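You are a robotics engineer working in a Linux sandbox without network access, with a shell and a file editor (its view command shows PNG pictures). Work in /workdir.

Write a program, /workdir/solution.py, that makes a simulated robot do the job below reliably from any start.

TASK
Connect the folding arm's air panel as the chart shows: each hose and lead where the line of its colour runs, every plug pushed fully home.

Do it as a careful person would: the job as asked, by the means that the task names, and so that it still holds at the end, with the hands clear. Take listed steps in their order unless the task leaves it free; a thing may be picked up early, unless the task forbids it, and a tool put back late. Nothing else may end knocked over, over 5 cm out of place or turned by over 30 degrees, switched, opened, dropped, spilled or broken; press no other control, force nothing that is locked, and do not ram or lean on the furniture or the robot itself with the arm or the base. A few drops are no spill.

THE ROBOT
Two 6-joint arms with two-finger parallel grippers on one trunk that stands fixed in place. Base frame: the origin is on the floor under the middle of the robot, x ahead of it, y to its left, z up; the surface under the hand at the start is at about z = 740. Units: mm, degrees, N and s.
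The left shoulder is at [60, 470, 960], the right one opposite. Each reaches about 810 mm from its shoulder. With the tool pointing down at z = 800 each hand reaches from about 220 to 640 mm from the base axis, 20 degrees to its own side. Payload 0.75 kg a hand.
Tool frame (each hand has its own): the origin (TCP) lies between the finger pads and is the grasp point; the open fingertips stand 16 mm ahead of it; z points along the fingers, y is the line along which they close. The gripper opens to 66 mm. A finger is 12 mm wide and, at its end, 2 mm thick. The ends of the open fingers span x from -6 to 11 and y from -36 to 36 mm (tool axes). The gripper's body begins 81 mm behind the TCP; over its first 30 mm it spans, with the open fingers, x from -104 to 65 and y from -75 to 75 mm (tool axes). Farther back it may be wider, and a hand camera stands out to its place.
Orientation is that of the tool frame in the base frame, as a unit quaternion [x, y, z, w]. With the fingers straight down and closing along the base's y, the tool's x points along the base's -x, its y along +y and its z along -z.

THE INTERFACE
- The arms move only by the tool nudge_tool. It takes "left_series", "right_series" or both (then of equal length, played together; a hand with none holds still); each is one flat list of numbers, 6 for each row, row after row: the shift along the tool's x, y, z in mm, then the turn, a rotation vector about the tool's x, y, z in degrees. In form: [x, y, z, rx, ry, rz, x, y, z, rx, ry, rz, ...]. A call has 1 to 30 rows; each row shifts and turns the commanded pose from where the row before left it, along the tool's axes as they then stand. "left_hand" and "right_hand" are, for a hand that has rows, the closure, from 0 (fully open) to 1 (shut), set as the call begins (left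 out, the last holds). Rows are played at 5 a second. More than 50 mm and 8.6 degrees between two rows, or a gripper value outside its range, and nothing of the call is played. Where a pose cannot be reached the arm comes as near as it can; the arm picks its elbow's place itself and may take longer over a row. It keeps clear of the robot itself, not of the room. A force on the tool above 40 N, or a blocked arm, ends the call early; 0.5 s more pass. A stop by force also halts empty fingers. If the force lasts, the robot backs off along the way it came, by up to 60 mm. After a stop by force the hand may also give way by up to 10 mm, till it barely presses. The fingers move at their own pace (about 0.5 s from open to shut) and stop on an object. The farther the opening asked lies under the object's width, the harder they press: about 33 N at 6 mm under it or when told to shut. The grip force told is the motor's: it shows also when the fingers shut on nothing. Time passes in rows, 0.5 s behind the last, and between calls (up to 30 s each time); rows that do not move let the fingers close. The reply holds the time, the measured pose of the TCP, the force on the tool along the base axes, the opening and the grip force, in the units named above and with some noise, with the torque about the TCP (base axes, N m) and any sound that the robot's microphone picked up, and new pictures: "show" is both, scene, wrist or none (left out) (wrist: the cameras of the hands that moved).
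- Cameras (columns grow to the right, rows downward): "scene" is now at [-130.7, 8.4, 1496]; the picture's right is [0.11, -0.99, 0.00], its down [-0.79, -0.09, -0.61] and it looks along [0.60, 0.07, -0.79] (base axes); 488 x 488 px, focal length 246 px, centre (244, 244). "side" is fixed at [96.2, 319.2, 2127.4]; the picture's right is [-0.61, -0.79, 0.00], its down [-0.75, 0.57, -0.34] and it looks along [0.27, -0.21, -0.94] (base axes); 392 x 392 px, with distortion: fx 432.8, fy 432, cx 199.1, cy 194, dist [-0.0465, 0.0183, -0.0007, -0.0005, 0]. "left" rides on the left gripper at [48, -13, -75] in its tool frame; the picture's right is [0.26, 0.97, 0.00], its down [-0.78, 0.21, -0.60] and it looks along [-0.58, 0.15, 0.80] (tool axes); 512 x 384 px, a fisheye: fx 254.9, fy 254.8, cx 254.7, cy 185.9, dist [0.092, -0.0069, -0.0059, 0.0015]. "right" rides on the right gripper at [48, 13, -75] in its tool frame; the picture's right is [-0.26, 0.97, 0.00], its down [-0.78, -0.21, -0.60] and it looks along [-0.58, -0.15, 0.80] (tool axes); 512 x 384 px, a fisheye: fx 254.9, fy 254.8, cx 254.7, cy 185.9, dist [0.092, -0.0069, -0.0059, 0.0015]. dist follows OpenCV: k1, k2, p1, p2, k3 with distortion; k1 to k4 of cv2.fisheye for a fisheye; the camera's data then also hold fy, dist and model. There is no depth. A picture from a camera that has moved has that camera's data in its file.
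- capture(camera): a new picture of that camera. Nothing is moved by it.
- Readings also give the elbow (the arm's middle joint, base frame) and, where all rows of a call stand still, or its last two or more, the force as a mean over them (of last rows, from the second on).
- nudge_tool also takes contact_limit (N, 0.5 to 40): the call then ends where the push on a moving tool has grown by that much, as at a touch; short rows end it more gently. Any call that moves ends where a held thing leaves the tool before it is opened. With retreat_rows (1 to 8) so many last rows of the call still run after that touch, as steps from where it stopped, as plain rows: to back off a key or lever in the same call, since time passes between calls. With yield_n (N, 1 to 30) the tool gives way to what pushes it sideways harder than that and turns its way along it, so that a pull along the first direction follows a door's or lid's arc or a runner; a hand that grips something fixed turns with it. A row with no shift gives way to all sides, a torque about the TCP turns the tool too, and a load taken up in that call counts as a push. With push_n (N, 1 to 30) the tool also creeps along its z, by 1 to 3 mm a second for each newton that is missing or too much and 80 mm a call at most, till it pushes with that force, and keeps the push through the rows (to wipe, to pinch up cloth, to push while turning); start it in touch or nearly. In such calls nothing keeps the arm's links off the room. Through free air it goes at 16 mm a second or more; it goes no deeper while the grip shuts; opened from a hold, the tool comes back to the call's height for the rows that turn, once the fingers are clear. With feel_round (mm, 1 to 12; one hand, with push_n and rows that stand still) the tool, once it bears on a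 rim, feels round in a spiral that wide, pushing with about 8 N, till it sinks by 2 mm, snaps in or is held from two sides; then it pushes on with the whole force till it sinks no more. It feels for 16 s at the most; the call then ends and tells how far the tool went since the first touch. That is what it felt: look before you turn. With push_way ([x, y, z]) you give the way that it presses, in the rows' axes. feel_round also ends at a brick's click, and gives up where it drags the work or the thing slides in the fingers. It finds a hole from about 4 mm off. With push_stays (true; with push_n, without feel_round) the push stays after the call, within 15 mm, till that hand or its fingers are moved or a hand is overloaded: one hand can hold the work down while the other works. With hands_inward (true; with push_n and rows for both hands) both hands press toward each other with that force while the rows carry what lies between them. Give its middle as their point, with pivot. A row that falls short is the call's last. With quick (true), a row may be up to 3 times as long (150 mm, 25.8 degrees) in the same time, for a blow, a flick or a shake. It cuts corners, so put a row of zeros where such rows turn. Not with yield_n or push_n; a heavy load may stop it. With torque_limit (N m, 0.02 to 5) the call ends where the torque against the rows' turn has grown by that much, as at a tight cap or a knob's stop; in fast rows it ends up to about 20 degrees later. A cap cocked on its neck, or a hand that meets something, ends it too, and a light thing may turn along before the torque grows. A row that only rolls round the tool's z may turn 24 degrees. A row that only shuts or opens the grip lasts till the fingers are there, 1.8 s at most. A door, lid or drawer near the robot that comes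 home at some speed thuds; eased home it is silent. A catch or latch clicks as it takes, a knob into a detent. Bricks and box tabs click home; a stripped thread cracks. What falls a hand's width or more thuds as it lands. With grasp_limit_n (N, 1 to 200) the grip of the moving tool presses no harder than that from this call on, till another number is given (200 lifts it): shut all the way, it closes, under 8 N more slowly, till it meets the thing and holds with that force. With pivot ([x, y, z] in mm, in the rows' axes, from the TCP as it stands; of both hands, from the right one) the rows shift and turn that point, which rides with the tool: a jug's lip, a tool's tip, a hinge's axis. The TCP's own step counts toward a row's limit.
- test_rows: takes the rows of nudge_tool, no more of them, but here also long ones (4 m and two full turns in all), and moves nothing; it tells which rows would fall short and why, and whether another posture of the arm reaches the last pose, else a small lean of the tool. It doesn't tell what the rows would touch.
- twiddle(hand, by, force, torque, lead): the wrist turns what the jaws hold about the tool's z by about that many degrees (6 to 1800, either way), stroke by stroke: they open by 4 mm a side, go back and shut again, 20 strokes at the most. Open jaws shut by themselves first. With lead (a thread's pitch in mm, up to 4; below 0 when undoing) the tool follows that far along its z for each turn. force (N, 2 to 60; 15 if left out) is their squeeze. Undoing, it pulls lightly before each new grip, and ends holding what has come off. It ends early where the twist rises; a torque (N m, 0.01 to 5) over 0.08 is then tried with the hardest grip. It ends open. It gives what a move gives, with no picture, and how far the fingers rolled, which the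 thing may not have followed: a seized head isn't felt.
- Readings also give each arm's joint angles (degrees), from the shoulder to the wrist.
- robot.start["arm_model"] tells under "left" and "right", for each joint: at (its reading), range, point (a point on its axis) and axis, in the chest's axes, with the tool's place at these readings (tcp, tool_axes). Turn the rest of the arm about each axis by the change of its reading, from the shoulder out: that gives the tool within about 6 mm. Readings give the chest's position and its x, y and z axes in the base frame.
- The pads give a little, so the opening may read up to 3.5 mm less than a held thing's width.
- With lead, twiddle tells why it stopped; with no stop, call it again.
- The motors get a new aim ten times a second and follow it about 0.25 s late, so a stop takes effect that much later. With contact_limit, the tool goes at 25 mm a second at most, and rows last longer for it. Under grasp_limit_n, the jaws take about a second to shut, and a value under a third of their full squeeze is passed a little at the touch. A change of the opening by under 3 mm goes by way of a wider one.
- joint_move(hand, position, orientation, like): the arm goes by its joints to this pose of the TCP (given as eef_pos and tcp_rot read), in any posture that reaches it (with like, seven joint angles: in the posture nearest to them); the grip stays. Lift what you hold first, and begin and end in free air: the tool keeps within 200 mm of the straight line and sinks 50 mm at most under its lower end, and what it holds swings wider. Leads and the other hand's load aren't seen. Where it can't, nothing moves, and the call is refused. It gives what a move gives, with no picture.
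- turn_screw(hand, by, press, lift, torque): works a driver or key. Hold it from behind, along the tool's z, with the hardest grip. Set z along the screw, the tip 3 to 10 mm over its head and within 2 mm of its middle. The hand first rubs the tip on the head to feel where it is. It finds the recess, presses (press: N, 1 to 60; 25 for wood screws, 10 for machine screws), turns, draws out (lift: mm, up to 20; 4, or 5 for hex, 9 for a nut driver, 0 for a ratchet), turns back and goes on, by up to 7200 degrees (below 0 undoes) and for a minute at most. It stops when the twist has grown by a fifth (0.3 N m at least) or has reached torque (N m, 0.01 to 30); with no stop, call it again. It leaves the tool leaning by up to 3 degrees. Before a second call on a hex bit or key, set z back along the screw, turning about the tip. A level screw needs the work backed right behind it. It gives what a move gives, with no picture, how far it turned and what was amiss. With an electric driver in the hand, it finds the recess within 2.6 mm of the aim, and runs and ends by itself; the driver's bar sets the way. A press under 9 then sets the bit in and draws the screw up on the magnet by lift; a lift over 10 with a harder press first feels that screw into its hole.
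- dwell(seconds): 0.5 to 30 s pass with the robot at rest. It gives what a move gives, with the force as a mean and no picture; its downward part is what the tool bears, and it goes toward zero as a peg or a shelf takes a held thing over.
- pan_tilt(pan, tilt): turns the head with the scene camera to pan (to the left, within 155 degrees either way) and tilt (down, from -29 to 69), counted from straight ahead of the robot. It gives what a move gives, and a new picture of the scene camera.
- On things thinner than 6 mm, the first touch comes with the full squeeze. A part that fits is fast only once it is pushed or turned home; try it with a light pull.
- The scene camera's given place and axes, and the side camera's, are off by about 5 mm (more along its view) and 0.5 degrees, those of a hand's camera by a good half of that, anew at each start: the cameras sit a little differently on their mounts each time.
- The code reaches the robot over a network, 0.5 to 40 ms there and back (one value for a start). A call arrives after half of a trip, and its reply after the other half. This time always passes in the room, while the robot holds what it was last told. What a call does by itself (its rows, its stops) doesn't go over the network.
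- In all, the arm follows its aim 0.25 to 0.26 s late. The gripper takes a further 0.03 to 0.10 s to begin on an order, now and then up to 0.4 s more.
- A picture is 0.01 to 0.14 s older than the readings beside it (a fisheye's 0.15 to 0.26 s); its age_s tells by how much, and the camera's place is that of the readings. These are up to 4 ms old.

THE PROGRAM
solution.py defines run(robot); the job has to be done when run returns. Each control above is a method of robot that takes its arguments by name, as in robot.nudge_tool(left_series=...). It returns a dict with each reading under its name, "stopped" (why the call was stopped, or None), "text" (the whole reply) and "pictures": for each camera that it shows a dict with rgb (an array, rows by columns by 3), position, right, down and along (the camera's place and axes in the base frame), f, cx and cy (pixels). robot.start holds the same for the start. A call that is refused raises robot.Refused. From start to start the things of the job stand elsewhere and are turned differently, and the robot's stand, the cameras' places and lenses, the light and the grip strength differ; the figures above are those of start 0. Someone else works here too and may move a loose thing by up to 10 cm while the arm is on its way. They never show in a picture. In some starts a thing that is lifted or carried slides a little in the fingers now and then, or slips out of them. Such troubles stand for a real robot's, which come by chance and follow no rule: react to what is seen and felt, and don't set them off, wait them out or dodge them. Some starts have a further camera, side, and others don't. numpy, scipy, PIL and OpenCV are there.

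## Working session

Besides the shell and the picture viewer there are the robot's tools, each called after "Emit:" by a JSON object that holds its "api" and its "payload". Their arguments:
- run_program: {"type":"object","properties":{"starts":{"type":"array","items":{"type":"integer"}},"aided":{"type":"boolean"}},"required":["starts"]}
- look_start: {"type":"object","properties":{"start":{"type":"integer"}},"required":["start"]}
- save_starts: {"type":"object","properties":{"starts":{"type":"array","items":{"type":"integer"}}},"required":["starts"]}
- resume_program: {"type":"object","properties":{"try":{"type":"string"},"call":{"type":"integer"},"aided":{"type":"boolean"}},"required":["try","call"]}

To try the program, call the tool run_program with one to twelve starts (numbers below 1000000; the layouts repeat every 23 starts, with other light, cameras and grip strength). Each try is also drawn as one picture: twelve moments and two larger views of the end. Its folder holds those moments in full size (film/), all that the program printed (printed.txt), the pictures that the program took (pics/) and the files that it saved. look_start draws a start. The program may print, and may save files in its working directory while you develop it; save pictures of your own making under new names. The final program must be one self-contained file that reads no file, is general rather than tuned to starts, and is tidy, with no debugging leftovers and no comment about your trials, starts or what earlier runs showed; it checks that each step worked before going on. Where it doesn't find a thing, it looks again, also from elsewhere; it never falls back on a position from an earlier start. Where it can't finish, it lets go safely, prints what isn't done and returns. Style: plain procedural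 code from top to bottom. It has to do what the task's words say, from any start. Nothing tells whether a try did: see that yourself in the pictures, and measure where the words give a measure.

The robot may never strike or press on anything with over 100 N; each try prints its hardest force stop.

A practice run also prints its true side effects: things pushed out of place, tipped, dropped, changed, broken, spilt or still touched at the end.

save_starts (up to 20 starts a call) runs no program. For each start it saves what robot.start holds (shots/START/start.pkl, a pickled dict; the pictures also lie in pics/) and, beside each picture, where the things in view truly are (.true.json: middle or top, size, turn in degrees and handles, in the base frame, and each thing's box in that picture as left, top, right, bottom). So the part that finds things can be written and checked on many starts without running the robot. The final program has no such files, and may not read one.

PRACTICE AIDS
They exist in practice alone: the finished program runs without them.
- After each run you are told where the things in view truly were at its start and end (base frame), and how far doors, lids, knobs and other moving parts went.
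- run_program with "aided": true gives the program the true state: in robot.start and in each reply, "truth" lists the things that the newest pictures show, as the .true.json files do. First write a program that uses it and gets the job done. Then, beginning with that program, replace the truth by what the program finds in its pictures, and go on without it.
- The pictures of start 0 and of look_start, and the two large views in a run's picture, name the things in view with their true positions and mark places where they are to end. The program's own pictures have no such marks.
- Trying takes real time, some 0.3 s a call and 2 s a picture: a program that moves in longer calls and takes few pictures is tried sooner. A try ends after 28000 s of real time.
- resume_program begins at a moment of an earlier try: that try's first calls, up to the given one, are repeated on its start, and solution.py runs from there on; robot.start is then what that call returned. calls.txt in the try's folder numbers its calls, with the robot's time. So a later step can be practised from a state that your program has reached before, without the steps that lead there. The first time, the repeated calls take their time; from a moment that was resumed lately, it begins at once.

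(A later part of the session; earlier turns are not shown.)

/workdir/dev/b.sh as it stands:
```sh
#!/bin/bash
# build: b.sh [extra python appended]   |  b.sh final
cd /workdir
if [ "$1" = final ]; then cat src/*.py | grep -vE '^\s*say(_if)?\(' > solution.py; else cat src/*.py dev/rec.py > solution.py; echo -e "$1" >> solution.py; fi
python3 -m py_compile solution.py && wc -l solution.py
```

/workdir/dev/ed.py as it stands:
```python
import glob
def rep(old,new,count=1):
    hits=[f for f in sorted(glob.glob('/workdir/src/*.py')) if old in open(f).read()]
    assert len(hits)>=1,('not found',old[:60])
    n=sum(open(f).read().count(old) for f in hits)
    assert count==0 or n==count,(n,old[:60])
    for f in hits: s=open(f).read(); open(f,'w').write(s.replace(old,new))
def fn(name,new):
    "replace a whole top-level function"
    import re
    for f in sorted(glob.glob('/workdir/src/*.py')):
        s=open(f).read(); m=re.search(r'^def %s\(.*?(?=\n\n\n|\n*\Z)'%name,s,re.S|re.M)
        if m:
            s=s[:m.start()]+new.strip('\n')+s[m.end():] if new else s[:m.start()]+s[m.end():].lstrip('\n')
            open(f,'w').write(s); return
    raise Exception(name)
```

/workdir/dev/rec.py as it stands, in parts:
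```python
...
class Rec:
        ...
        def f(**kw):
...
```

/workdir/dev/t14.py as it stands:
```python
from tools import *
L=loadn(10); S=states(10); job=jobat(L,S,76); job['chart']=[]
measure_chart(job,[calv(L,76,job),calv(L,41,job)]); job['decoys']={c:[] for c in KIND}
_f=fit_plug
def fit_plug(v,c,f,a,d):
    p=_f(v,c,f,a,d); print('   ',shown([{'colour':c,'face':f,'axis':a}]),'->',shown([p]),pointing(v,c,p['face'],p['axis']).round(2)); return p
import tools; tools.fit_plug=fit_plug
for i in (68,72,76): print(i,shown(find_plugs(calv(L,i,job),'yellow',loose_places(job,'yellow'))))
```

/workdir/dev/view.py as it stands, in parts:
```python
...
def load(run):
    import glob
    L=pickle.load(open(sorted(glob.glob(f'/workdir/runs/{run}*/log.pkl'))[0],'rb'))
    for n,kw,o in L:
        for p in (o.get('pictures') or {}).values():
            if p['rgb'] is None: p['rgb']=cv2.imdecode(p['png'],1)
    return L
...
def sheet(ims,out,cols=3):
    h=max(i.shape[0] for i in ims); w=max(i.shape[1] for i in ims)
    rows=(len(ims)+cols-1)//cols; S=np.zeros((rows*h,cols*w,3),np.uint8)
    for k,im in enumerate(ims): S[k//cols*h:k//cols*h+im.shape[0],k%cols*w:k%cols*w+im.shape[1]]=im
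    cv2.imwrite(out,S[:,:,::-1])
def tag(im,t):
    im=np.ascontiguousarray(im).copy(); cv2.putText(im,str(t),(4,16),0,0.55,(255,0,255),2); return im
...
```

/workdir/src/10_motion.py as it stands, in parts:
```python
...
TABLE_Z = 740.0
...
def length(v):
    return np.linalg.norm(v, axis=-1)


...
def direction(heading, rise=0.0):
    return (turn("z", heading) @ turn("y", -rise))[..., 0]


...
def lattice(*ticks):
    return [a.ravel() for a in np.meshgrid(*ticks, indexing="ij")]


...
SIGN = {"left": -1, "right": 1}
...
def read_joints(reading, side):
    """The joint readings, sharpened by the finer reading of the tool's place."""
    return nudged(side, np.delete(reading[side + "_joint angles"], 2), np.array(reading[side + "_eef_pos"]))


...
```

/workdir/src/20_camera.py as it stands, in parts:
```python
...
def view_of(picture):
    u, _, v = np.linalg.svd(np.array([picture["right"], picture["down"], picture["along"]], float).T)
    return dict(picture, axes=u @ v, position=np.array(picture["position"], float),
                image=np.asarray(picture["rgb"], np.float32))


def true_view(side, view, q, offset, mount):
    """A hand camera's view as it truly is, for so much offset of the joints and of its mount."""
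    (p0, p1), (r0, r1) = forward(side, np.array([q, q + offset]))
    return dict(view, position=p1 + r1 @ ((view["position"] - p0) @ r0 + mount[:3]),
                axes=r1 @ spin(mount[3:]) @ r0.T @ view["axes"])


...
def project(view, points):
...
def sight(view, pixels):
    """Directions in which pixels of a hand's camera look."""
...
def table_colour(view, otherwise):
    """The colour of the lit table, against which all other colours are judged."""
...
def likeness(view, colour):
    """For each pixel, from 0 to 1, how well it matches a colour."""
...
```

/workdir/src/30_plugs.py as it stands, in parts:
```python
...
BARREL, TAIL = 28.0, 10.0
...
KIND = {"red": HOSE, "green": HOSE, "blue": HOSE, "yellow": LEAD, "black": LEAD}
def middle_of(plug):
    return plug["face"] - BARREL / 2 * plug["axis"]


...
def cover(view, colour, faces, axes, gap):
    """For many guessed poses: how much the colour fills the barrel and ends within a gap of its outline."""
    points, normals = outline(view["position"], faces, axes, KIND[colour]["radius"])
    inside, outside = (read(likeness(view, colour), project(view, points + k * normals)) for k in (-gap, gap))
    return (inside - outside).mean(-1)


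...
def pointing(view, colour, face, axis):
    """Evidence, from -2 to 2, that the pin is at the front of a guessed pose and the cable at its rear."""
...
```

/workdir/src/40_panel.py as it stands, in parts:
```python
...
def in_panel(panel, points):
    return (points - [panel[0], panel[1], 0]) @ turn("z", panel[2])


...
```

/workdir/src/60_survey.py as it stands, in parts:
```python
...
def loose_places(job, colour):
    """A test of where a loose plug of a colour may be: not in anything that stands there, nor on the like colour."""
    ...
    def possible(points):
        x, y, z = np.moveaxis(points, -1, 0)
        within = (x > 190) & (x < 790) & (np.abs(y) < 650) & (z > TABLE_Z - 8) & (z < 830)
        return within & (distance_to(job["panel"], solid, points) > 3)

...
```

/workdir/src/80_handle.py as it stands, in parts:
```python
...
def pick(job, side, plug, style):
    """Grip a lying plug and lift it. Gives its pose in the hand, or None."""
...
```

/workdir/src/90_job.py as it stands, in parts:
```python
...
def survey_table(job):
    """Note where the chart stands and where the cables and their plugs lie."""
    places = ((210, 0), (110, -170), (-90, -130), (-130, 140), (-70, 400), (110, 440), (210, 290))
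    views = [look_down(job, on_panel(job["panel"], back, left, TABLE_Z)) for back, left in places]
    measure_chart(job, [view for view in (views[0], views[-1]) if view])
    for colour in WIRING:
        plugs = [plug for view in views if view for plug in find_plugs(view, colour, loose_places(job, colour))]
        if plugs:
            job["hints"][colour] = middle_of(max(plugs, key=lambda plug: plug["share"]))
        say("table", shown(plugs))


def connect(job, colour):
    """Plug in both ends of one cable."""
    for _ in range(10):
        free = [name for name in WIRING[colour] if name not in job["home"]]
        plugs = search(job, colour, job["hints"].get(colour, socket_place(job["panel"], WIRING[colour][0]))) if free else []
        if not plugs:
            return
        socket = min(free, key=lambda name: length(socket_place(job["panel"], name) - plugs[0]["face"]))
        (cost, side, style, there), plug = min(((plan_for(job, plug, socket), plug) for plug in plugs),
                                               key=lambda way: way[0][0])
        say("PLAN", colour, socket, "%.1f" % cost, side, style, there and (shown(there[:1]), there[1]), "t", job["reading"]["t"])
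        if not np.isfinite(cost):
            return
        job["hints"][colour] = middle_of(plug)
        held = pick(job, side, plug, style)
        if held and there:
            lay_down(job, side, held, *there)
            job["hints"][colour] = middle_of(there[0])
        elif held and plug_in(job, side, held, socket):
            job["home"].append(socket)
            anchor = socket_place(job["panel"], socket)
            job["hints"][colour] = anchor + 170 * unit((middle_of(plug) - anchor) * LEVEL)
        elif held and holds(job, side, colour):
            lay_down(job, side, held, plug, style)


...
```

```bash
cd /workdir/dev; python3 - <<'E'
from ed import *
fn('find_plugs','''
def plug_among(view, colour, middles, axes, doubts):
    """The plug that fits the best of many guessed poses, or None. doubts are those of its height and its slope."""
    scores = cover(view, colour, middles + BARREL / 2 * axes, axes, 2.0) if len(middles) else [0]
    if max(scores) < 0.45:
        return None
    middle, axis = middles[np.argmax(scores)], axes[np.argmax(scores)]
    if pointing(view, colour, middle + BARREL / 2 * axis, axis) < 0:
        axis = -axis
    plug = fit_plug(view, colour, middle + BARREL / 2 * axis, axis,
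                    lambda f, a: np.array([f[2] - BARREL / 2 * a[2] - middle[2], a[2] - axis[2]]) / doubts)
    return plug if plug["share"] > 0.55 and pointing(view, colour, plug["face"], plug["axis"]) > 0.3 else None


def find_plugs(view, colour, possible):
    """The loose plugs of a colour in a hand camera's view. possible(points) tells where one may be."""
    radius = KIND[colour]["radius"]
    depth = cv2.GaussianBlur(cv2.distanceTransform(np.uint8(likeness(view, colour) > 0.5), cv2.DIST_L2, 5), (0, 0), 1)
    rows, columns = np.nonzero((depth > 2.5) & (depth == cv2.dilate(depth, np.ones((9, 9)))))
    rays = sight(view, np.stack([columns, rows], -1))
    ranges = (TABLE_Z + radius - view["position"][2]) / np.minimum(rays[:, 2], -0.01)
    girth = depth[rows, columns] * ranges / view["f"] / radius
    plugs = []
    for k in np.nonzero((girth > 0.5) & (girth < 1.9) & (ranges < 480))[0]:
        for heights, slopes, doubts in (([0], [0], [1, 0.01]), ([12, 28, 45], [0, -20, -40], [3, 0.05])):
            shift, heading, height, slope = lattice([-7.0, -3.5, 0, 3.5, 7], np.arange(0, 360, 10.0), heights, slopes)
            axes = direction(heading, slope)
            middles = view["position"] + rays[k] * (ranges[k] + height / rays[k, 2])[:, None] + shift[:, None] * axes
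            allowed = possible(middles)
            plug = plug_among(view, colour, middles[allowed], axes[allowed], doubts)
            if plug and possible(middle_of(plug)):
                plugs.append(plug)
                break
    plugs.sort(key=lambda plug: -plug["share"] + (plug["face"][2] - TABLE_Z) / 100)
    spots = [project(view, middle_of(plug)) for plug in plugs]
    size = [view["f"] / length(middle_of(plug) - view["position"]) for plug in plugs]
    return [plug for k, plug in enumerate(plugs) if all(length(spots[k] - spot) > 12 * size[k] for spot in spots[:k])]
''')
rep('''        held = pick(job, side, plug, style)
''','''        held = pick(job, side, plug, style)
        misses = 0 if held else misses + 1
        if misses == 3:
            back, left, _ = in_panel(job["panel"], middle_of(plug))
            job["decoys"][colour].append((back - 8, back + 8, left - 8, left + 8, 850, 0))
''')
rep('''    for _ in range(10):
        free''','''    misses = 0
    for _ in range(12):
        free''')
E
python3 t14.py 2>&1 | grep -v Warn | grep -v '\->'; cat > t9.py <<'E'
from tools import *
import json,time
T=0;ims=[];stat={c:[0,0,0] for c in KIND}
PY={0:-35,20:-35,15:-178,21:-178,22:-178}
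for k in range(40):
    S=pickle.load(open(f'/workdir/shots/{k}/start.pkl','rb'))
    job={'panel':np.array([455,PY.get(k%23,-80),0.]),'home':[],'chart':[(240,500,-100,400,1010,.45)],'decoys':{c:[] for c in KIND}}
    for side in SIGN:
        v=view_of(S['pictures'][side]); v['table']=table_colour(v,None)
        v=true_view(side,v,read_joints(S,side),np.array([0,0,0,0,1.5,0]),np.zeros(6))
        tr=[t for t in json.load(open(f'/workdir/shots/{k}/pics/000_{side}.true.json'))['things'] if 'plug' in t['name']]
        im=v['rgb'].copy(); flag=False
        for col in KIND:
            t0=time.time(); P=find_plugs(v,col,loose_places(job,col)); T+=time.time()-t0
            mine=[t for t in tr if t['name'].startswith(col)]; used=set()
            for p in P:
                u=project(v,middle_of(p)); hit=[n for n,t in enumerate(mine) if 'box' in t and t['box'][0]-6<u[0]<t['box'][2]+6 and t['box'][1]-6<u[1]<t['box'][3]+6]
                used|=set(hit); good=bool(hit) and p['axis'][1]*np.sign(60-middle_of(p)[1])>0
                stat[col][0 if good else 1]+=1; flag|=not good
                cv2.arrowedLine(im,tuple(u.astype(int).tolist()),tuple(project(v,p['face']+25*p['axis']).astype(int).tolist()),(0,255,255) if good else (255,0,255),1+(not good))
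            for n,t in enumerate(mine):
                if n not in used and 'box' in t:
                    stat[col][2]+=1; b=t['box']; cv2.rectangle(im,(b[0]-2,b[1]-2),(b[2]+2,b[3]+2),(255,0,0),1)
        if flag: ims.append(tag(im,f'{k}{side[0]}'))
print(stat,T/400,len(ims)); sheet(ims[:9],'/workdir/v/s.png',3)
E
python3 t9.py
```

```text
-1 chart [(np.float64(274.0), 500, np.float64(55.0), np.float64(275.0), 1010, 0.45), (np.float64(278.0), 500, np.float64(275.0), np.float64(495.0), 1010, 0.45)] 42
68 yel707.7,320.2,745.9 h-15 r-0 s0.72
72 yel709.1,317.6,746.0 h-16 r0 s0.65
76 yel705.9,317.9,745.8 h-16 r0 s0.65
{'red': [75, 0, 58], 'green': [76, 0, 66], 'blue': [89, 0, 71], 'yellow': [35, 4, 59], 'black': [32, 2, 92]} 0.052827059626579284 6
```

View /workdir/v/s.png

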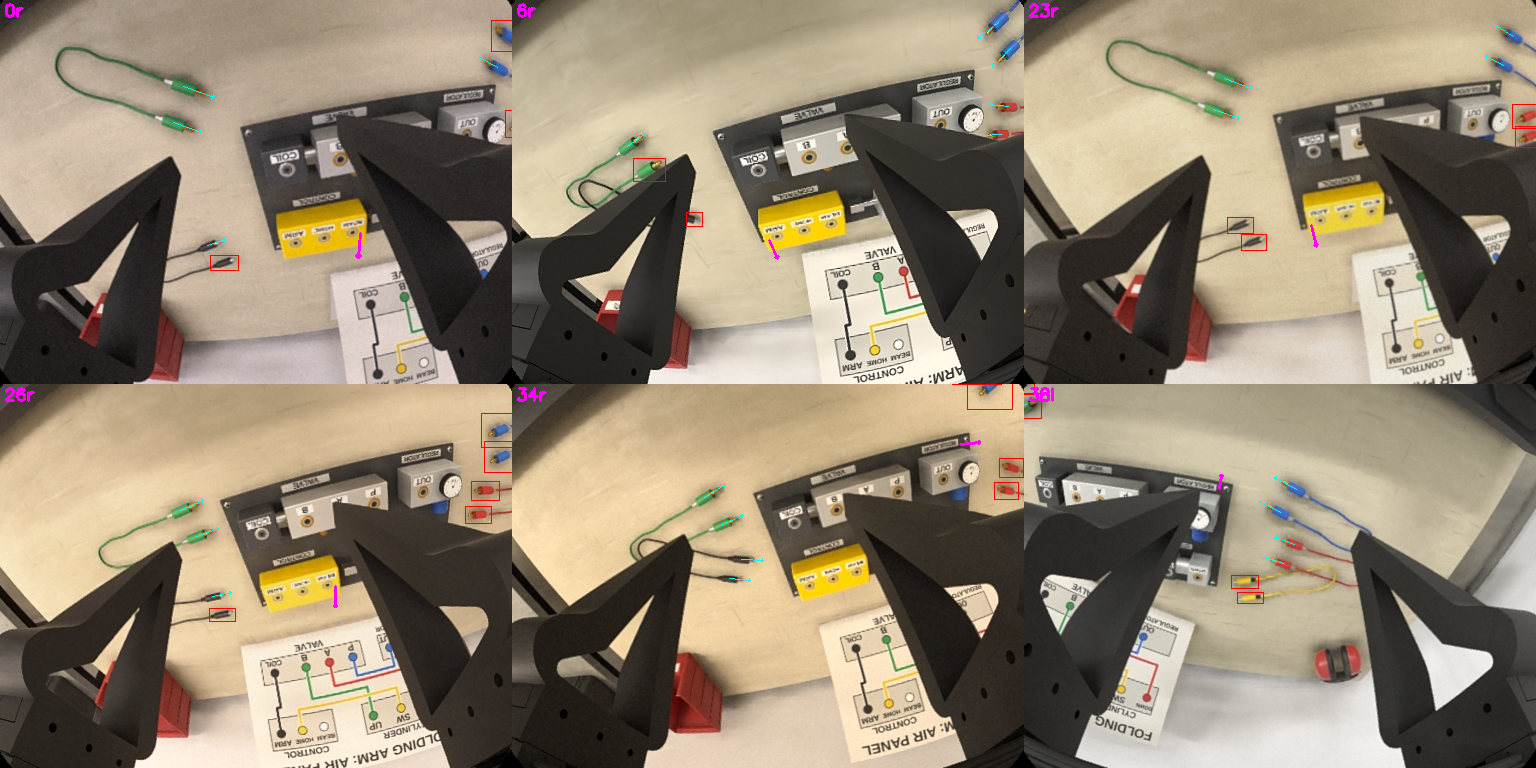

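```bash
cd /workdir; sed -i '/say("  travel"/c\    say_if(best[0] < 8, "  travel", side, goal.round(), count, "room %.0f" % best[0])' src/50_room.py; sed -i 's/            say("survey", side.*/            say_if(len(rings) < 6, "survey", side, postures[0].round(), len(rings))/' src/60_survey.py; sed -i 's/^    measure_chart(job, \[view/    say("cal", job["panel"], *[job[side][k] for side in SIGN for k in ("offset", "mount")])\n&/' src/90_job.py; dev/b.sh
```

```text
1177 solution.py
```

Emit:
{"api": "run_program", "payload": {"starts": [0,3], "aided": true}}

```text
start 0: the program ran to its end; ended at 1210 s after 790 calls; force stops 2, the hardest at 40 N; side effects: none; picture: runs/011_start0/film.png
truly, at the start (base frame, mm): blue hose middle [403.0, 392.0, 743.0]; blue hose plug middle [339.0, 300.0, 747.0], turned 150.0 degrees; blue hose plug middle [383.0, 281.0, 747.0], turned 149.0 degrees; red hose middle [471.0, 469.0, 746.0]; red hose plug middle [476.0, 354.0, 747.0], turned -168.0 degrees; red hose plug middle [517.0, 370.0, 747.0], turned -170.0 degrees; green hose middle [297.0, -237.0, 743.0]; green hose plug middle [342.0, -133.0, 747.0], turned -32.0 degrees; green hose plug middle [381.0, -162.0, 747.0], turned -27.0 degrees; black lead middle [647.0, -289.0, 743.0]; black lead plug middle [594.0, -192.0, 746.0], turned 24.0 degrees; black lead plug middle [640.0, -179.0, 746.0], turned 32.0 degrees; yellow lead middle [550.0, 445.0, 745.0]; yellow lead plug middle [591.0, 344.0, 746.0], turned 34.0 degrees; yellow lead plug middle [633.0, 370.0, 746.0], turned 35.0 degrees
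truly, at the end (base frame, mm): blue hose middle [472.0, 273.0, 783.0]; blue hose plug middle [337.0, 292.0, 748.0], turned 91.0 degrees; blue hose plug middle [458.0, 200.0, 796.0], turned -153.0 degrees; red hose middle [567.0, 273.0, 788.0]; red hose plug middle [580.0, 250.0, 798.0], turned 95.0 degrees; red hose plug middle [512.0, 399.0, 748.0], turned 175.0 degrees; green hose middle [436.0, -32.0, 778.0]; green hose plug middle [287.0, -17.0, 748.0], turned 90.0 degrees; green hose plug middle [458.0, 26.0, 796.0], turned 94.0 degrees; black lead middle [647.0, -289.0, 743.0]; black lead plug middle [594.0, -192.0, 746.0], turned 24.0 degrees; black lead plug middle [640.0, -179.0, 746.0], turned 32.0 degrees; yellow lead middle [620.0, 187.0, 776.0]; yellow lead plug middle [580.0, 193.0, 798.0], turned -147.0 degrees; yellow lead plug middle [643.0, 105.0, 752.0], turned 114.0 degrees
745.7 h-178 r0 s0.93 off [-1.2 -0.8 -5.1] z 756.6 F[-10.   7.  14.]
722  down 14 blu330.2,289.8,748.3 h-179 r0 s0.95 off [ -1.5   2.  -11.8] z 765.9 F[ 6. -3. -5.]
724  down -5 blu329.9,289.5,745.6 h-179 r1 s0.95 off [-0.4 -1.1 -5.1] z 756.5 F[-10.   7.  17.]
727 search blue [335. 293. 740.] blu333.9,292.8,745.9 h-178 r-0 s0.78 T337,292,748/90 T458,200,796/1
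727 PLAN blue P 3.4 left (0, 12, 45) None t 1132.5
729  near blu330.2,291.1,746.6 h-179 r-0 s1.00
731  down 22 blu330.5,290.0,746.8 h-179 r-0 s1.00 off [ -2.3   4.6 -22.3] z 775.0 F[-5.  2.  3.]
733  down -3 blu329.9,289.4,745.3 h-178 r-0 s0.90 off [ 1.5  0.1 -5.3] z 756.5 F[-12.   9.  19.]
735  down 14 blu329.9,289.9,746.8 h-179 r0 s0.93 off [  0.1   2.1 -11.5] z 764.3 F[ 7. -3. -4.]
737  down -3 blu330.0,289.5,745.5 h-178 r0 s0.88 off [ 0.8  0.1 -5.1] z 756.5 F[-10.   7.  18.]
739  down 14 blu330.3,290.2,747.5 h-179 r0 s0.95 off [  0.8   2.  -12.4] z 765.7 F[ 6. -2. -5.]
741  down -5 blu330.0,289.4,745.5 h-179 r1 s0.93 off [ 2.1 -0.4 -5.3] z 756.5 F[-8.  8. 20.]
744 search blue [336. 293. 740.]  T337,292,748/90 T458,200,796/1
746 search blue [290. 210. 740.]  T337,292,748/90 T458,200,796/1
748 search blue [420. 210. 740.]  T337,292,748/90 T458,200,796/1
750 search blue [290. 420. 740.]  T337,292,748/90 T458,200,796/1
752 search blue [420. 420. 740.]  T337,292,748/90 T458,200,796/1
754 search blue [550. 210. 740.]  T337,292,748/90 T458,200,796/1
756 search blue [550. 420. 740.]  T337,292,748/90 T458,200,796/1
758 search blue [290.   0. 740.]  T337,292,748/90 T458,200,796/1
760 search blue [420.   0. 740.]  T337,292,748/90 T458,200,796/1
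762 search blue [660. 210. 740.]  T337,292,748/90 T458,200,796/1
764 search blue [660. 420. 740.]  T337,292,748/90 T458,200,796/1
766 search blue [550.   0. 740.]  T337,292,748/90 T458,200,796/1
768 search blue [660.   0. 740.]  T337,292,748/90 T458,200,796/1
772 search blue [ 290. -210.  740.]  T337,292,748/90 T458,200,796/1
774 search blue [ 420. -210.  740.]  T337,292,748/90 T458,200,796/1
776 search blue [ 550. -210.  740.]  T337,292,748/90 T458,200,796/1
778 search blue [ 660. -210.  740.]  T337,292,748/90 T458,200,796/1
780 search blue [ 290. -420.  740.]  T337,292,748/90 T458,200,796/1
782 search blue [ 420. -420.  740.]  T337,292,748/90 T458,200,796/1
784 search blue [ 550. -420.  740.]  T337,292,748/90 T458,200,796/1
786 search blue [ 660. -420.  740.]  T337,292,748/90 T458,200,796/1
home: ['SW', 'B', 'DOWN', 'OUT']
real 2087 sim 1209.8 2, the hardest at 40 N

start 3: the program crashed; ended at 9 s after 8 calls; force stops 0; side effects: none; picture: runs/011_start3/film.png
truly, at the start (base frame, mm): blue hose middle [399.0, 446.0, 743.0]; blue hose plug middle [398.0, 334.0, 747.0], turned -174.0 degrees; blue hose plug middle [445.0, 343.0, 747.0], turned -174.0 degrees; red hose middle [542.0, 417.0, 743.0]; red hose plug middle [501.0, 311.0, 747.0], turned -1.0 degrees; red hose plug middle [549.0, 304.0, 747.0], turned 0.0 degrees; green hose middle [434.0, -299.0, 743.0]; green hose plug middle [403.0, -191.0, 747.0], turned 8.0 degrees; green hose plug middle [451.0, -187.0, 747.0], turned 13.0 degrees; black lead middle [597.0, -323.0, 743.0]; black lead plug middle [576.0, -214.0, 746.0], turned 6.0 degrees; black lead plug middle [624.0, -215.0, 746.0], turned 14.0 degrees; yellow lead middle [674.0, 388.0, 743.0]; yellow lead plug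 middle [603.0, 304.0, 746.0], turned 110.0 degrees; yellow lead plug middle [646.0, 281.0, 746.0], turned 80.0 degrees
truly, at the end (base frame, mm): blue hose middle [399.0, 446.0, 743.0]; blue hose plug middle [398.0, 334.0, 747.0], turned -174.0 degrees; blue hose plug middle [445.0, 343.0, 747.0], turned -174.0 degrees; red hose middle [542.0, 417.0, 743.0]; red hose plug middle [501.0, 311.0, 747.0], turned -1.0 degrees; red hose plug middle [549.0, 304.0, 747.0], turned 0.0 degrees; green hose middle [434.0, -299.0, 743.0]; green hose plug middle [403.0, -191.0, 747.0], turned 8.0 degrees; green hose plug middle [451.0, -187.0, 747.0], turned 13.0 degrees; black lead middle [597.0, -323.0, 743.0]; black lead plug middle [576.0, -214.0, 746.0], turned 6.0 degrees; black lead plug middle [624.0, -215.0, 746.0], turned 14.0 degrees; yellow lead middle [674.0, 388.0, 743.0]; yellow lead plug middle [603.0, 304.0, 746.0], turned 110.0 degrees; yellow lead plug middle [646.0, 281.0, 746.0], turned 80.0 degrees
real 13 sim 8.5 None
Traceback (most recent call last):
  File "solution.py", line 1174, in run
    else: _run(rb)
          ~~~~^^^^
  File "solution.py", line 1123, in run
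    if find_panel(job):
       ~~~~~~~~~~^^^^^
  File "solution.py", line 752, in find_panel
    if job["panel"] is not None and all(survey_panel(job, side) >= 3 for side in SIGN):
                                    ~~~^^^^^^^^^^^^^^^^^^^^^^^^^^^^^^^^^^^^^^^^^^^^^^^
  File "solution.py", line 752, in <genexpr>
    if job["panel"] is not None and all(survey_panel(job, side) >= 3 for side in SIGN):
                                        ~~~~~~~~~~~~^^^^^^^^^^^
  File "solution.py", line 731, in survey_panel
    take_aim(job, side, postures[0])
    ~~~~~~~~^^^^^^^^^^^^^^^^^^^^^^^^
  File "solution.py", line 229, in take_aim
    job["reading"] = job["robot"].joint_move(hand=side, position=place.tolist(), like=np.insert(aim, 2, 0).tolist(),
                     ~~~~~~~~~~~~~~~~~~~~~~~^^^^^^^^^^^^^^^^^^^^^^^^^^^^^^^^^^^^^^^^^^^^^^^^^^^^^^^^^^^^^^^^^^^^^^^^
  File "solution.py", line 1143, in f
    out=getattr(s.r,name)(**kw)
Refused: it found no way there; nothing moved
```

```bash
cd /workdir; cat > dev/q.sh <<'E'
#!/bin/bash
# q.sh run from to : compact log (empty searches collapsed)
f=$(ls -d /workdir/runs/$1*|head -1)/printed.txt
awk -v a=${2:-0} -v b=${3:-99999} '{n=$1; gsub(/[\[\]]/,"",n); if(n+0>0) cur=n+0; if(cur>=a&&cur<=b) print}' $f | grep -vE 'search [a-z]+ \[[^]]*\]  ?(T.*)?$' | sed -e "s/' since the first touch'/went/; s/, 'd in row.*//; s/it sank and bears again.*commanded pos/SANK/; s/  */ /g" | cut -c1-${4:-150}
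E
chmod +x dev/q.sh; dev/q.sh 011_start0 0 720 | grep -vE 'down (22|14) |held|socket' | awk 'NR<=150'
```

```text
28 survey right [ 65. 26. 86. -29. 50. -167.] 4
45 cal [455.3 -41.8 0.6] [-0.6 -0.3 0. 2.1 1.7 0.7] [ 2.6 0.5 1. -0.3 0. -0. ] [-1.5 -0.1 0. 3. 2.1 -2.9] [ 0.6 -0.7 0.5 -0.1 0.3 -0. ]
45 chart [(np.float64(268.0), 500, np.float64(35.0), np.float64(255.0), 1010, 0.45), (np.float64(278.0), 500, np.float64(255.0), np.float64(475.0), 10
45 table yel591.0,346.6,747.0 h-57 r-0 s0.70 yel628.6,370.4,753.5 h-46 r-21 s0.68 yel590.1,344.0,745.7 h-55 r-0 s0.57 yel588.1,340.8,746.6 h-55 r-0 s0
45 table gre374.4,-167.2,747.3 h55 r0 s0.90 gre335.2,-139.1,747.1 h55 r0 s0.88 gre381.5,-161.0,747.0 h55 r0 s0.88
45 table red515.1,374.4,747.6 h-80 r-0 s0.93 red472.8,357.0,747.5 h-78 r-0 s0.72 red472.8,357.0,747.6 h-76 r0 s1.00 red513.1,373.8,748.8 h-77 r-0 s1.0
45 table bla637.0,-183.5,746.3 h107 r-0 s0.88 bla590.9,-197.2,745.8 h107 r-0 s0.78 bla585.9,-196.1,748.0 h106 r-0 s0.97 bla631.9,-182.8,747.7 h107 r-0
45 table blu378.3,280.2,747.4 h-112 r-0 s0.95 blu380.0,282.7,746.8 h-112 r0 s0.95 blu335.8,300.1,746.0 h-112 r0 s0.90
47 search yellow [587. 342. 740.] yel588.6,342.9,745.4 h-55 r0 s0.75 yel631.0,369.2,745.4 h-56 r0 s0.70 T591,344,746/90 T633,370,746/90
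47 PLAN yellow SW 2.7 left (0, 0, 45) None t 73.7
49 near yel588.9,338.6,746.5 h-56 r0 s0.78
53 down -3 yel590.8,339.3,746.8 h-56 r0 s0.95 off [-0.1 -1.4 -1.3] z 754.8 F[-10. 1. 10.]
54 grip 11.4 [ 8.8 0. 20.3] F[-9. 1. 9.]
56 plug in SW left cost 0.9 16.0
61 over [-0.4 0. 13.3] F[-6. 6. 2.] T580,193,811/1 T704,344,746/90
 [62] SANK {went: [-0.3, -0.1, -7.0], 'heard': 'snap'
63 felt [-2.7 -0.9 0. ] True F[-8. 5. 9.] T580,193,798/0 T704,344,746/90
68 search yellow [589. 360. 740.] yel707.1,345.5,746.1 h-1 r0 s0.82 T580,193,798/0 T704,344,746/90
68 PLAN yellow HOME 7.8 left (0, 12, 45) None t 104.7
71 near yel705.7,341.8,749.9 h-1 r-0 s1.00
77 down -3 yel703.5,342.6,748.8 h-0 r-0 s0.90 off [-2.1 1.8 -4.2] z 759.6 F[-9. 3. 8.]
80 settle [ 2.8 -1.7 4.1]
83 down -3 yel703.6,342.5,749.2 h-0 r-0 s0.85 off [-4.3 1.7 -3.7] z 759.5 F[-3. 1. 3.]
87 down -5 yel703.8,342.7,749.2 h-0 r-0 s0.90 off [-2.2 1.5 -3.8] z 759.6 F[-9. 1. 8.]
88 grip 11.4 [ 5.2 -0. 20.8] F[-8. 2. 6.]
90 plug in HOME left cost 2.8 -24.0
98 over [-0.2 0.5 13.1] F[ 2. -3. 1.] T580,193,798/0 T580,-4,810/1
 [99] SANK {went: [-1.2, 1.1, -6.5]
100 felt [-0.3 0.1 3.7] False F[ 0. -1. 11.] T580,193,798/0 T579,-3,801/3
 [101] the force on the tool passed its limit at 40 N (the readings are from {'d in row 4 (left hand)': 'the force on the tool passed its limit at 40 
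 [102] the force on the tool passed its limit at 40 N (the readings are from {'d in row 3 (left hand)': 'the force on the tool passed its limit at 40 
108 settle [ 1.6 -0.9 3.8]
108 over [ 1.7 -0.9 17.9] F[-6. 9. 2.] T580,193,798/0 T582,-5,816/14
110 felt [ 6. -0.8 1. ] False F[-2. 1. 9.] T580,193,798/0 T589,-13,796/65
125 search yellow [420. 210. 740.] yel608.2,184.8,766.2 h162 r-23 s0.70 T580,193,798/0 T588,-11,796/63
125 PLAN yellow HOME inf left (0, 0, 45) None t 190.5
129 search green [ 373. -169. 740.] gre375.7,-167.0,747.3 h54 r0 s0.97 gre336.3,-139.2,747.4 h55 r0 s0.93 T342,-133,747/90 T381,-162,747/90
129 PLAN green B 4.4 right (0, 0, 45) None t 197.1
132 near gre377.6,-162.1,748.0 h55 r-0 s0.65
136 down -3 gre377.2,-162.3,749.0 h54 r-0 s0.95 off [0.2 0.2 0.9] z 754.2 F[-3. -3. 3.]
137 grip 13.6 [10.6 -0. 17.9] F[-4. -3. 3.]
139 plug in B right cost 1.3 88.0
149 over [ 1.3 0. 18.5] F[-2. -2. -4.] T352,-98,748/90 T460,26,815/2
 [150] None {went: [-2.3, 1.2, -0.2]}
151 felt [ 6.6 8.2 13.5] False F[-1. -1. 9.] T352,-98,748/90 T464,33,810/3
158 over [ 0.4 -0.4 18.6] F[2. 2. 2.] T352,-98,748/90 T459,25,815/1
 [159] SANKe is now the measured one'}
160 felt [ 0.1 1.6 -0.1] True F[-4. -4. 9.] T352,-98,748/90 T458,26,796/2
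165 search green [ 389. -135. 740.] gre346.7,-106.1,748.2 h-165 r0 s0.90 T352,-98,748/90 T458,26,796/1
165 PLAN green UP 9.4 right (0, 0, 5) ('gre274.0,-51.7,747.5 h-120 r0 s0.00', (0, 0, 5)) t 263.5
167 near gre348.3,-102.3,747.2 h-164 r0 s0.68
170 settle [3.9 2.2 5.2]
173 down -3 gre348.7,-101.7,747.8 h-163 r0 s0.80 off [ 1.3 -0.1 -0.1] z 756.3 F[-1. -4. 8.]
174 grip 13.6 [15.3 -0. 9.9] F[-2. -7. 12.]
179 laid [ 3.8 -0.3 3.1] F[ 0. -1. 15.] T279,-49,750/90 T458,26,796/1
 [183] None {'heard': 'thud'}
184 search green [275. -50. 740.] gre309.5,-34.9,748.1 h168 r0 s0.97 T314,-29,748/90 T458,26,796/1
184 PLAN green UP 9.7 right (0, 0, 5) ('gre274.0,-76.7,747.5 h-120 r0 s0.00', (0, 0, 5)) t 286.1
186 near gre309.6,-31.5,748.0 h167 r0 s0.85
190 down -3 gre310.3,-31.5,748.2 h169 r0 s0.82 off [-0.1 1.6 0.7] z 756.0 F[-6. -9. 7.]
191 grip 13.6 [13.9 -0. 8.9] F[-5. -8. 5.]
196 laid [ 1.2 -0.3 0.7] F[-3. -6. 2.] T278,-74,748/91 T458,26,796/1
201 search green [275. -75. 740.] gre280.4,-76.1,748.1 h-163 r0 s0.85 T285,-69,747/90 T458,26,796/1
201 PLAN green UP 9.1 right (0, 0, 5) ('gre274.0,-26.7,747.5 h-120 r0 s0.00', (0, 0, 5)) t 309.0
203 near gre281.0,-73.0,746.1 h-163 r0 s0.72
208 down -3 gre281.4,-72.6,747.9 h-163 r0 s0.70 off [0.1 0. 0.2] z 756.2 F[ 1. 1. 10.]
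209 grip 13.6 [14.2 -0. 9.4] F[-1. -4. 12.]
214 laid [1.2 0.3 1. ] F[-4. -9. 7.] T277,-23,748/90 T458,26,796/1
219 search green [275. -25. 740.] gre282.6,-24.4,748.4 h-178 r0 s0.93 T287,-17,748/90 T458,26,796/1
219 PLAN green UP 9.7 left (0, 0, 5) ('gre299.0,48.3,747.5 h-120 r0 s0.00', (0, 0, 5)) t 331.6
223 near gre281.0,-21.3,744.3 h-178 r-0 s0.85
229 down -3 gre281.2,-21.4,743.9 h180 r0 s0.80 off [-2.1 2.3 -3.7] z 756.1 F[-8. 15. 17.]
234 down -3 gre281.4,-21.3,744.2 h180 r0 s0.60 off [-0.9 -0.8 -3.5] z 756.2 F[ 1. -2. 19.]
238 down -5 gre280.9,-21.4,745.2 h180 r1 s0.90 off [ 1.7 -1.4 -2.6] z 756.3 F[-2. 3. 17.]
243 search green [285. -24. 740.] gre283.6,-22.4,747.8 h-178 r0 s0.90 T287,-17,748/90 T458,26,796/1
243 PLAN green UP 9.7 left (0, 0, 5) ('gre299.0,48.3,747.5 h-120 r0 s0.00', (0, 0, 5)) t 363.8
247 near gre280.8,-21.7,744.3 h-179 r-0 s0.95
250 settle [-0.4 2.2 -4. ]
253 down -3 gre281.2,-21.5,744.4 h180 r0 s0.65 off [ 0.3 0.5 -3.4] z 756.3 F[-1. 4. 13.]
258 down -3 gre280.9,-21.2,744.3 h179 r0 s0.82 off [-0.3 -1.9 -3.7] z 756.5 F[-4. 7. 10.]
262 down -5 gre280.8,-21.5,745.5 h180 r1 s0.78 off [ 0.9 -1.4 -2.6] z 756.5 F[-2. 4. 11.]
267 search green [286. -22. 740.] gre282.9,-22.4,748.1 h-178 r0 s0.93 T287,-17,748/90 T458,26,796/1
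267 PLAN green UP 9.6 left (0, 0, 5) ('gre299.0,48.3,747.5 h-120 r0 s0.00', (0, 0, 5)) t 395.6
271 near gre280.7,-22.1,745.1 h-178 r-0 s0.85
275 down -3 gre281.3,-21.4,744.1 h180 r0 s0.68 off [-1.9 0. -3.5] z 756.0 F[-0. 2. 13.]
279 down -3 gre280.7,-21.2,745.4 h180 r1 s0.60 off [ 1.9 -3. -2.7] z 756.5 F[-3. 8. 4.]
283 down -5 gre280.8,-21.4,745.1 h180 r1 s0.80 off [ 1.4 -2.2 -3. ] z 756.5 F[-7. 17. 11.]
300 search green [ 420. -210. 740.] gre281.9,-36.5,760.2 h-142 r34 s0.85 T287,-17,748/90 T458,26,796/1
300 PLAN green UP 9.7 left (180, 0, 5) ('gre299.0,48.3,747.5 h-120 r0 s0.00', (180, 0, 5)) t 445.5
304 near 
313 search green [290. 0. 740.] gre281.3,-10.3,772.3 h162 r36 s0.65 T287,-17,748/90 T458,26,796/1
313 PLAN green UP 10.1 right (180, 0, 20) ('gre324.7,-2.0,747.5 h-100 r0 s0.00', (180, 0, 20)) t 476.6
318 near 
392 search red [472. 359. 740.] red562.9,327.5,747.2 h127 r-0 s0.72 T568,326,747/90 T577,291,761/41
392 PLAN red DOWN 8.7 left (180, 0, 5) ('red500.3,373.0,747.5 h-80 r0 s0.00', (180, 0, 5)) t 606.2
394 near red565.8,323.6,748.4 h127 r0 s0.82
398 down -3 red565.0,324.7,746.8 h127 r0 s0.90 off [ 0.8 -0.8 -2.4] z 757.7 F[-2. 1. 12.]
399 grip 13.6 [-15. -0. 9.6] F[ 1. 0. 11.]
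405 laid [ 1.9 -0.4 2. ] F[ 2. -1. 7.] T508,375,750/93 T522,305,748/89
410 search red [500. 375. 740.] red517.6,307.1,753.6 h109 r17 s0.90 red558.4,342.5,746.6 h-5 r-0 s0.60 T562,341,748/90 T523,306,750/79
410 PLAN red DOWN 7.9 left (0, 12, 45) None t 635.9
413 near red559.7,337.8,748.8 h-6 r-0 s0.85
417 down -3 red559.0,338.4,749.3 h-5 r-0 s0.93 off [-2.6 1.9 -3.2] z 758.4 F[-4. -1. 8.]
418 grip 13.2 [ 5.3 -0. 19.2] F[-2. -1. 7.]
420 plug in DOWN left cost 1.0 -72.0
425 over [ 0.6 1. 18.1] F[ 1. -1. 3.] T579,254,815/1 T519,307,749/81
 [426] None {went: [-1.9, -1.4, -0.3]}
427 felt [-0. -0.8 12.9] False F[ 1. 0. 10.] T578,252,810/1 T520,307,749/81
434 over [ 0.5 1.1 18.1] F[-8. 1. 2.] T581,252,814/2 T519,307,749/80
 [435] SANK {went: [-1.5, -0.1, -11.5]
436 felt [ 0.4 -1.2 1.7] False F[-7. 2. 10.] T580,250,798/1 T519,307,749/81
441 search red [542. 414. 740.] red516.7,307.5,746.5 h107 r0 s0.85 T580,250,798/1 T519,307,749/81
441 PLAN red A 9.0 left (180, 0, 20) ('red501.5,401.3,747.5 h40 r0 s0.00', (180, 0, 20)) t 697.3
443 near red515.2,305.1,749.8 h105 r-0 s0.62
446 settle [ 3.7 -0.8 4.5]
449 down -3 red516.2,304.3,749.3 h105 r-1 s1.00 off [ 0.2 -0.1 0.1] z 757.2 F[ 0. -0. 2.]
450 grip 13.6 [-13.3 -0. 3.6] F[-2. 0. 3.]
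455 laid [ 1.5 -1.9 2.1] F[-10. -1. 8.] T580,250,798/0 T507,403,749/82
460 search red [500. 400. 740.] red506.6,382.3,747.4 h91 r0 s1.00 T580,250,798/0 T512,381,748/90
460 PLAN red A 8.6 left (180, 0, 5) ('red526.0,451.7,747.5 h60 r0 s0.00', (180, 0, 5)) t 723.6
462 near red508.1,379.6,746.2 h90 r0 s1.00
466 down -3 red508.7,379.9,747.0 h91 r0 s1.00 off [ 1.8 0.3 -2.1] z 757.5 F[-2. 2. 14.]
467 grip 13.4 [-15.9 0. 9.2] F[-8. 2. 14.]
472 laid [ 1.1 -1.5 -0.2] F[ 2. -1. 2.] T580,250,798/0 T530,452,748/90
477 search red [525. 450. 740.] red543.7,403.6,747.9 h70 r0 s1.00 T580,250,798/0 T548,402,748/90
477 PLAN red A 8.4 left (180, 0, 5) ('red501.5,401.3,747.5 h40 r0 s0.00', (180, 0, 5)) t 746.5
479 near red544.9,400.4,746.0 h71 r0 s1.00
483 down -3 red545.1,400.6,747.0 h71 r0 s1.00 off [ 0.7 1.7 -2.3] z 757.7 F[ 2. 1. 15.]
484 grip 13.6 [-14.9 0. 9.5] F[-2. 2. 16.]
489 laid [ 1.2 -0.4 1.7] F[-1. 1. 10.] T580,250,798/0 T506,403,750/103
494 search red [500. 400. 740.] red506.6,400.8,748.7 h85 r-0 s1.00 T580,250,798/0 T512,399,748/90
494 PLAN red A 8.6 left (0, 0, 5) ('red551.0,451.7,747.5 h60 r0 s0.00', (0, 0, 5)) t 767.8
496 near red507.4,399.4,746.5 h86 r-0 s0.65
501 down -3 red506.5,398.0,746.1 h85 r0 s0.95 off [-0.7 1.1 -3.2] z 757.8 F[-3. 1. 14.]
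506 down -3 red506.6,398.0,746.3 h85 r0 s0.93 off [ 0.3 1.1 -2.8] z 757.6 F[-15. 2. 14.]
511 down -5 red506.8,398.2,746.1 h85 r0 s0.93 off [ 0. 2.1 -3.1] z 757.7 F[-16. 3. 17.]
514 search red [506. 399. 740.] red508.0,399.9,749.0 h86 r-0 s0.97 T580,250,798/0 T512,399,748/90
514 PLAN red A 8.6 left (0, 0, 5) ('red551.0,451.7,747.5 h60 r0 s0.00', (0, 0, 5)) t 787.8
516 near red507.6,399.1,745.9 h86 r-0 s0.62
520 down -3 red506.6,398.3,746.4 h86 r0 s0.95 off [-0.7 -0. -2.9] z 757.8 F[-5. 1. 15.]
524 down -3 red506.5,398.2,746.1 h86 r0 s0.93 off [ 0.1 0.4 -3.2] z 757.8 F[-2. 1. 11.]
529 down -5 red506.8,398.0,745.9 h86 r1 s0.93 off [-0.1 0.2 -3.4] z 757.8 F[-6. 1. 19.]
532 search red [508. 398. 740.] red507.6,400.1,748.2 h85 r-0 s0.93 T580,250,798/0 T512,399,748/90
532 PLAN red A 8.6 left (0, 0, 5) ('red551.0,451.7,747.5 h60 r0 s0.00', (0, 0, 5)) t 806.3
534 near red507.0,399.2,745.5 h86 r-0 s0.60
538 down -3 red506.4,397.6,745.9 h86 r-0 s0.90 off [-1.1 0.1 -3.5] z 757.9 F[-12. 3. 11.]
544 down -3 red506.5,397.8,746.2 h85 r0 s0.93 off [-0.2 1.9 -3.1] z 757.7 F[-8. 1. 10.]
549 down -5 red506.5,398.1,746.4 h85 r1 s0.93 off [ 0.1 2.1 -2.8] z 757.7 F[-2. 1. 16.]
562 search red [420. 210. 740.] red496.0,393.4,765.5 h77 r-14 s0.82 T580,250,798/0 T512,399,748/90
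562 PLAN red A 2.7 left (0, 0, 45) None t 838.1
```

```bash
cd /workdir; dev/q.sh 011_start0 563 715 | grep -vE 'down (22|14) |held|socket' | cut -c1-130 | head -40; echo; dev/q.sh 011_start0 90 112 | grep -E 'held|socket' | paste - -;  dev/q.sh 011_start0 139 160 | grep -E 'held|socket|settle' | paste - -; dev/q.sh 011_start0 420 436 | grep -E 'held|socket|settle' | paste - -; python3 dev/view.py 011_start0 68,125,165,184,201,392,410,460,477 3 1
```

```text
564 near 
570 search red [420. 420. 740.] red494.9,401.4,766.2 h113 r36 s0.95 T580,250,798/0 T512,399,748/90
570 PLAN red A 9.3 left (180, 0, 20) ('red501.9,375.7,747.5 h20 r0 s0.00', (180, 0, 20)) t 850.4
572 near 
584 search red [420. 210. 740.] red496.5,394.1,765.1 h73 r-17 s0.93 T580,250,798/0 T512,399,748/90
584 PLAN red A 1.7 left (0, 0, 45) None t 872.5
586 near 
598 search red [420. 210. 740.] red495.8,394.3,765.2 h75 r-17 s0.88 red588.6,251.8,796.0 h-2 r-22 s0.68 T580,250,798/0 T512,399,74
598 PLAN red A 1.6 left (0, 0, 45) None t 892.3
600 near 
604 search black [ 586. -198. 740.] bla586.3,-195.4,747.6 h107 r-0 s0.93 bla632.3,-182.0,747.1 h107 r-0 s0.90 T594,-192,746/90 T64
604 PLAN black ARM 6.2 right (0, -12, 39) None t 905.1
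606 near 
608 search black [ 587. -197. 740.] bla585.4,-196.3,747.1 h107 r-0 s0.90 bla630.9,-183.1,747.4 h107 r-0 s0.90 T594,-192,746/90 T64
608 PLAN black ARM 6.2 right (0, -12, 39) None t 915.3
610 near 
612 search black [ 586. -198. 740.] bla630.8,-182.8,747.4 h107 r-0 s0.88 bla585.3,-196.0,747.1 h107 r-0 s0.85 T594,-192,746/90 T64
612 PLAN black ARM 6.2 right (0, -12, 39) None t 925.6
614 near 
616 search black [ 586. -198. 740.] bla631.2,-182.9,747.4 h107 r-0 s0.97 T594,-192,746/90 T640,-179,746/90
616 PLAN black ARM 14.7 right (0, -22, 20) ('bla551.9,-225.7,746.5 h-20 r0 s0.00', (0, 0, 20)) t 935.8
618 near 
620 search black [ 632. -185. 740.] bla631.8,-183.7,747.6 h107 r-0 s0.88 T594,-192,746/90 T640,-179,746/90
620 PLAN black ARM 14.7 right (0, -22, 20) ('bla551.9,-225.7,746.5 h-20 r0 s0.00', (0, 0, 20)) t 947.4
622 near 
624 search black [ 632. -186. 740.] bla631.0,-183.8,747.6 h107 r-0 s0.88 bla587.0,-110.9,786.0 h29 r-36 s0.57 T594,-192,746/90 T64
624 PLAN black ARM 14.7 right (0, -22, 20) ('bla551.9,-225.7,746.5 h-20 r0 s0.00', (0, 0, 20)) t 959.4
626 near 
628 search black [ 632. -186. 740.] bla632.6,-183.1,747.3 h107 r-0 s0.90 T594,-192,746/90 T640,-179,746/90
628 PLAN black ARM 14.8 right (0, -22, 20) ('bla551.9,-225.7,746.5 h-20 r0 s0.00', (0, 0, 20)) t 971.5
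630 near 
632 search black [ 633. -185. 740.] bla632.3,-183.3,747.4 h107 r-0 s0.90 T594,-192,746/90 T640,-179,746/90
632 PLAN black ARM 14.7 right (0, -22, 20) ('bla551.9,-225.7,746.5 h-20 r0 s0.00', (0, 0, 20)) t 983.6
634 near 
636 search black [ 633. -185. 740.] bla629.7,-184.1,747.6 h107 r-0 s0.93 T594,-192,746/90 T640,-179,746/90
636 PLAN black ARM 14.6 right (0, -22, 20) ('bla551.9,-225.7,746.5 h-20 r0 s0.00', (0, 0, 20)) t 995.5
638 near 
640 search black [ 630. -186. 740.] bla632.3,-183.2,747.5 h107 r-0 s0.93 bla574.5,-202.9,778.7 h84 r-42 s0.57 T594,-192,746/90 T64
640 PLAN black ARM 3.4 right (0, -12, 45) None t 1008.4
642 near 

90 held [ 6.1 -1.7 20.6] alpha 44.4 0.575	92 held [ 5.8 -0.4 19.9] alpha 45.0 0.7
92 socket [-1.6 -3.3 0.1] 3 True	96 held [ 6. -0.5 19.5] alpha 45.5 0.65
96 socket [-2.1 -2.1 -1.5] 2 True	100 held [ 5.4 -0.4 19.2] alpha 45.4 0.625
103 held [ 5.4 -0. 20.9] alpha 45.4 0.4	103 socket [-1.3 -2.3 0.1] 1 False
105 held [ 4.2 -0.2 20.9] alpha 45.0 0.5	105 socket [-2.4 -1.6 0.2] 3 True
 [109] the held thing left the tool; the commanded pose is now the measured {went: [0.5, 3.9, -8.1]	110 held [10. -0.3 26. ] alpha 45.2 0.1
139 held [10.7 0.1 16.2] alpha 45.4 0.8	142 held [12.8 -0. 15.4] alpha 45.9 0.825
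142 socket [ 0.5 -1.8 -1.4] 5 True	146 held [12.7 0.1 15.6] alpha 46.0 0.8
146 socket [ 0.5 -1.4 -0.7] 3 True	151 held [12.6 -0.1 15.4] alpha 45.9 0.7
155 held [12.2 -0.2 15.4] alpha 46.1 0.85	155 socket [ 1. -1.3 -1.3] 6 True
157 held [12.2 -0.2 15.5] alpha 46.1 0.775	157 socket [ 0.6 -1.6 -0.8] 3 True
160 held [12.3 -0.1 15.6] alpha 46.6 0.75	
420 held [ 6.6 -1.9 18.9] alpha 44.2 0.8	422 held [ 5.6 -0.5 21.5] alpha 44.8 0.4
422 socket [-1. -2.1 -1.6] 6 True	424 held [ 5.7 -0.5 21.8] alpha 44.6 0.6
424 socket [-1.6 -0.8 -1.8] 5 True	427 held [ 6.3 -0.7 19.8] alpha 44.8 0.45
431 held [ 5.1 -0.9 21.5] alpha 44.9 0.3	431 socket [-1.3 -1.3 -1.4] 5 True
433 held [ 6.6 -0.9 18.8] alpha 44.5 0.475	433 socket [-0.9 -0.9 -1.1] 5 True
436 held [ 6.6 -0.9 20.9] alpha 44.4 0.3	
```

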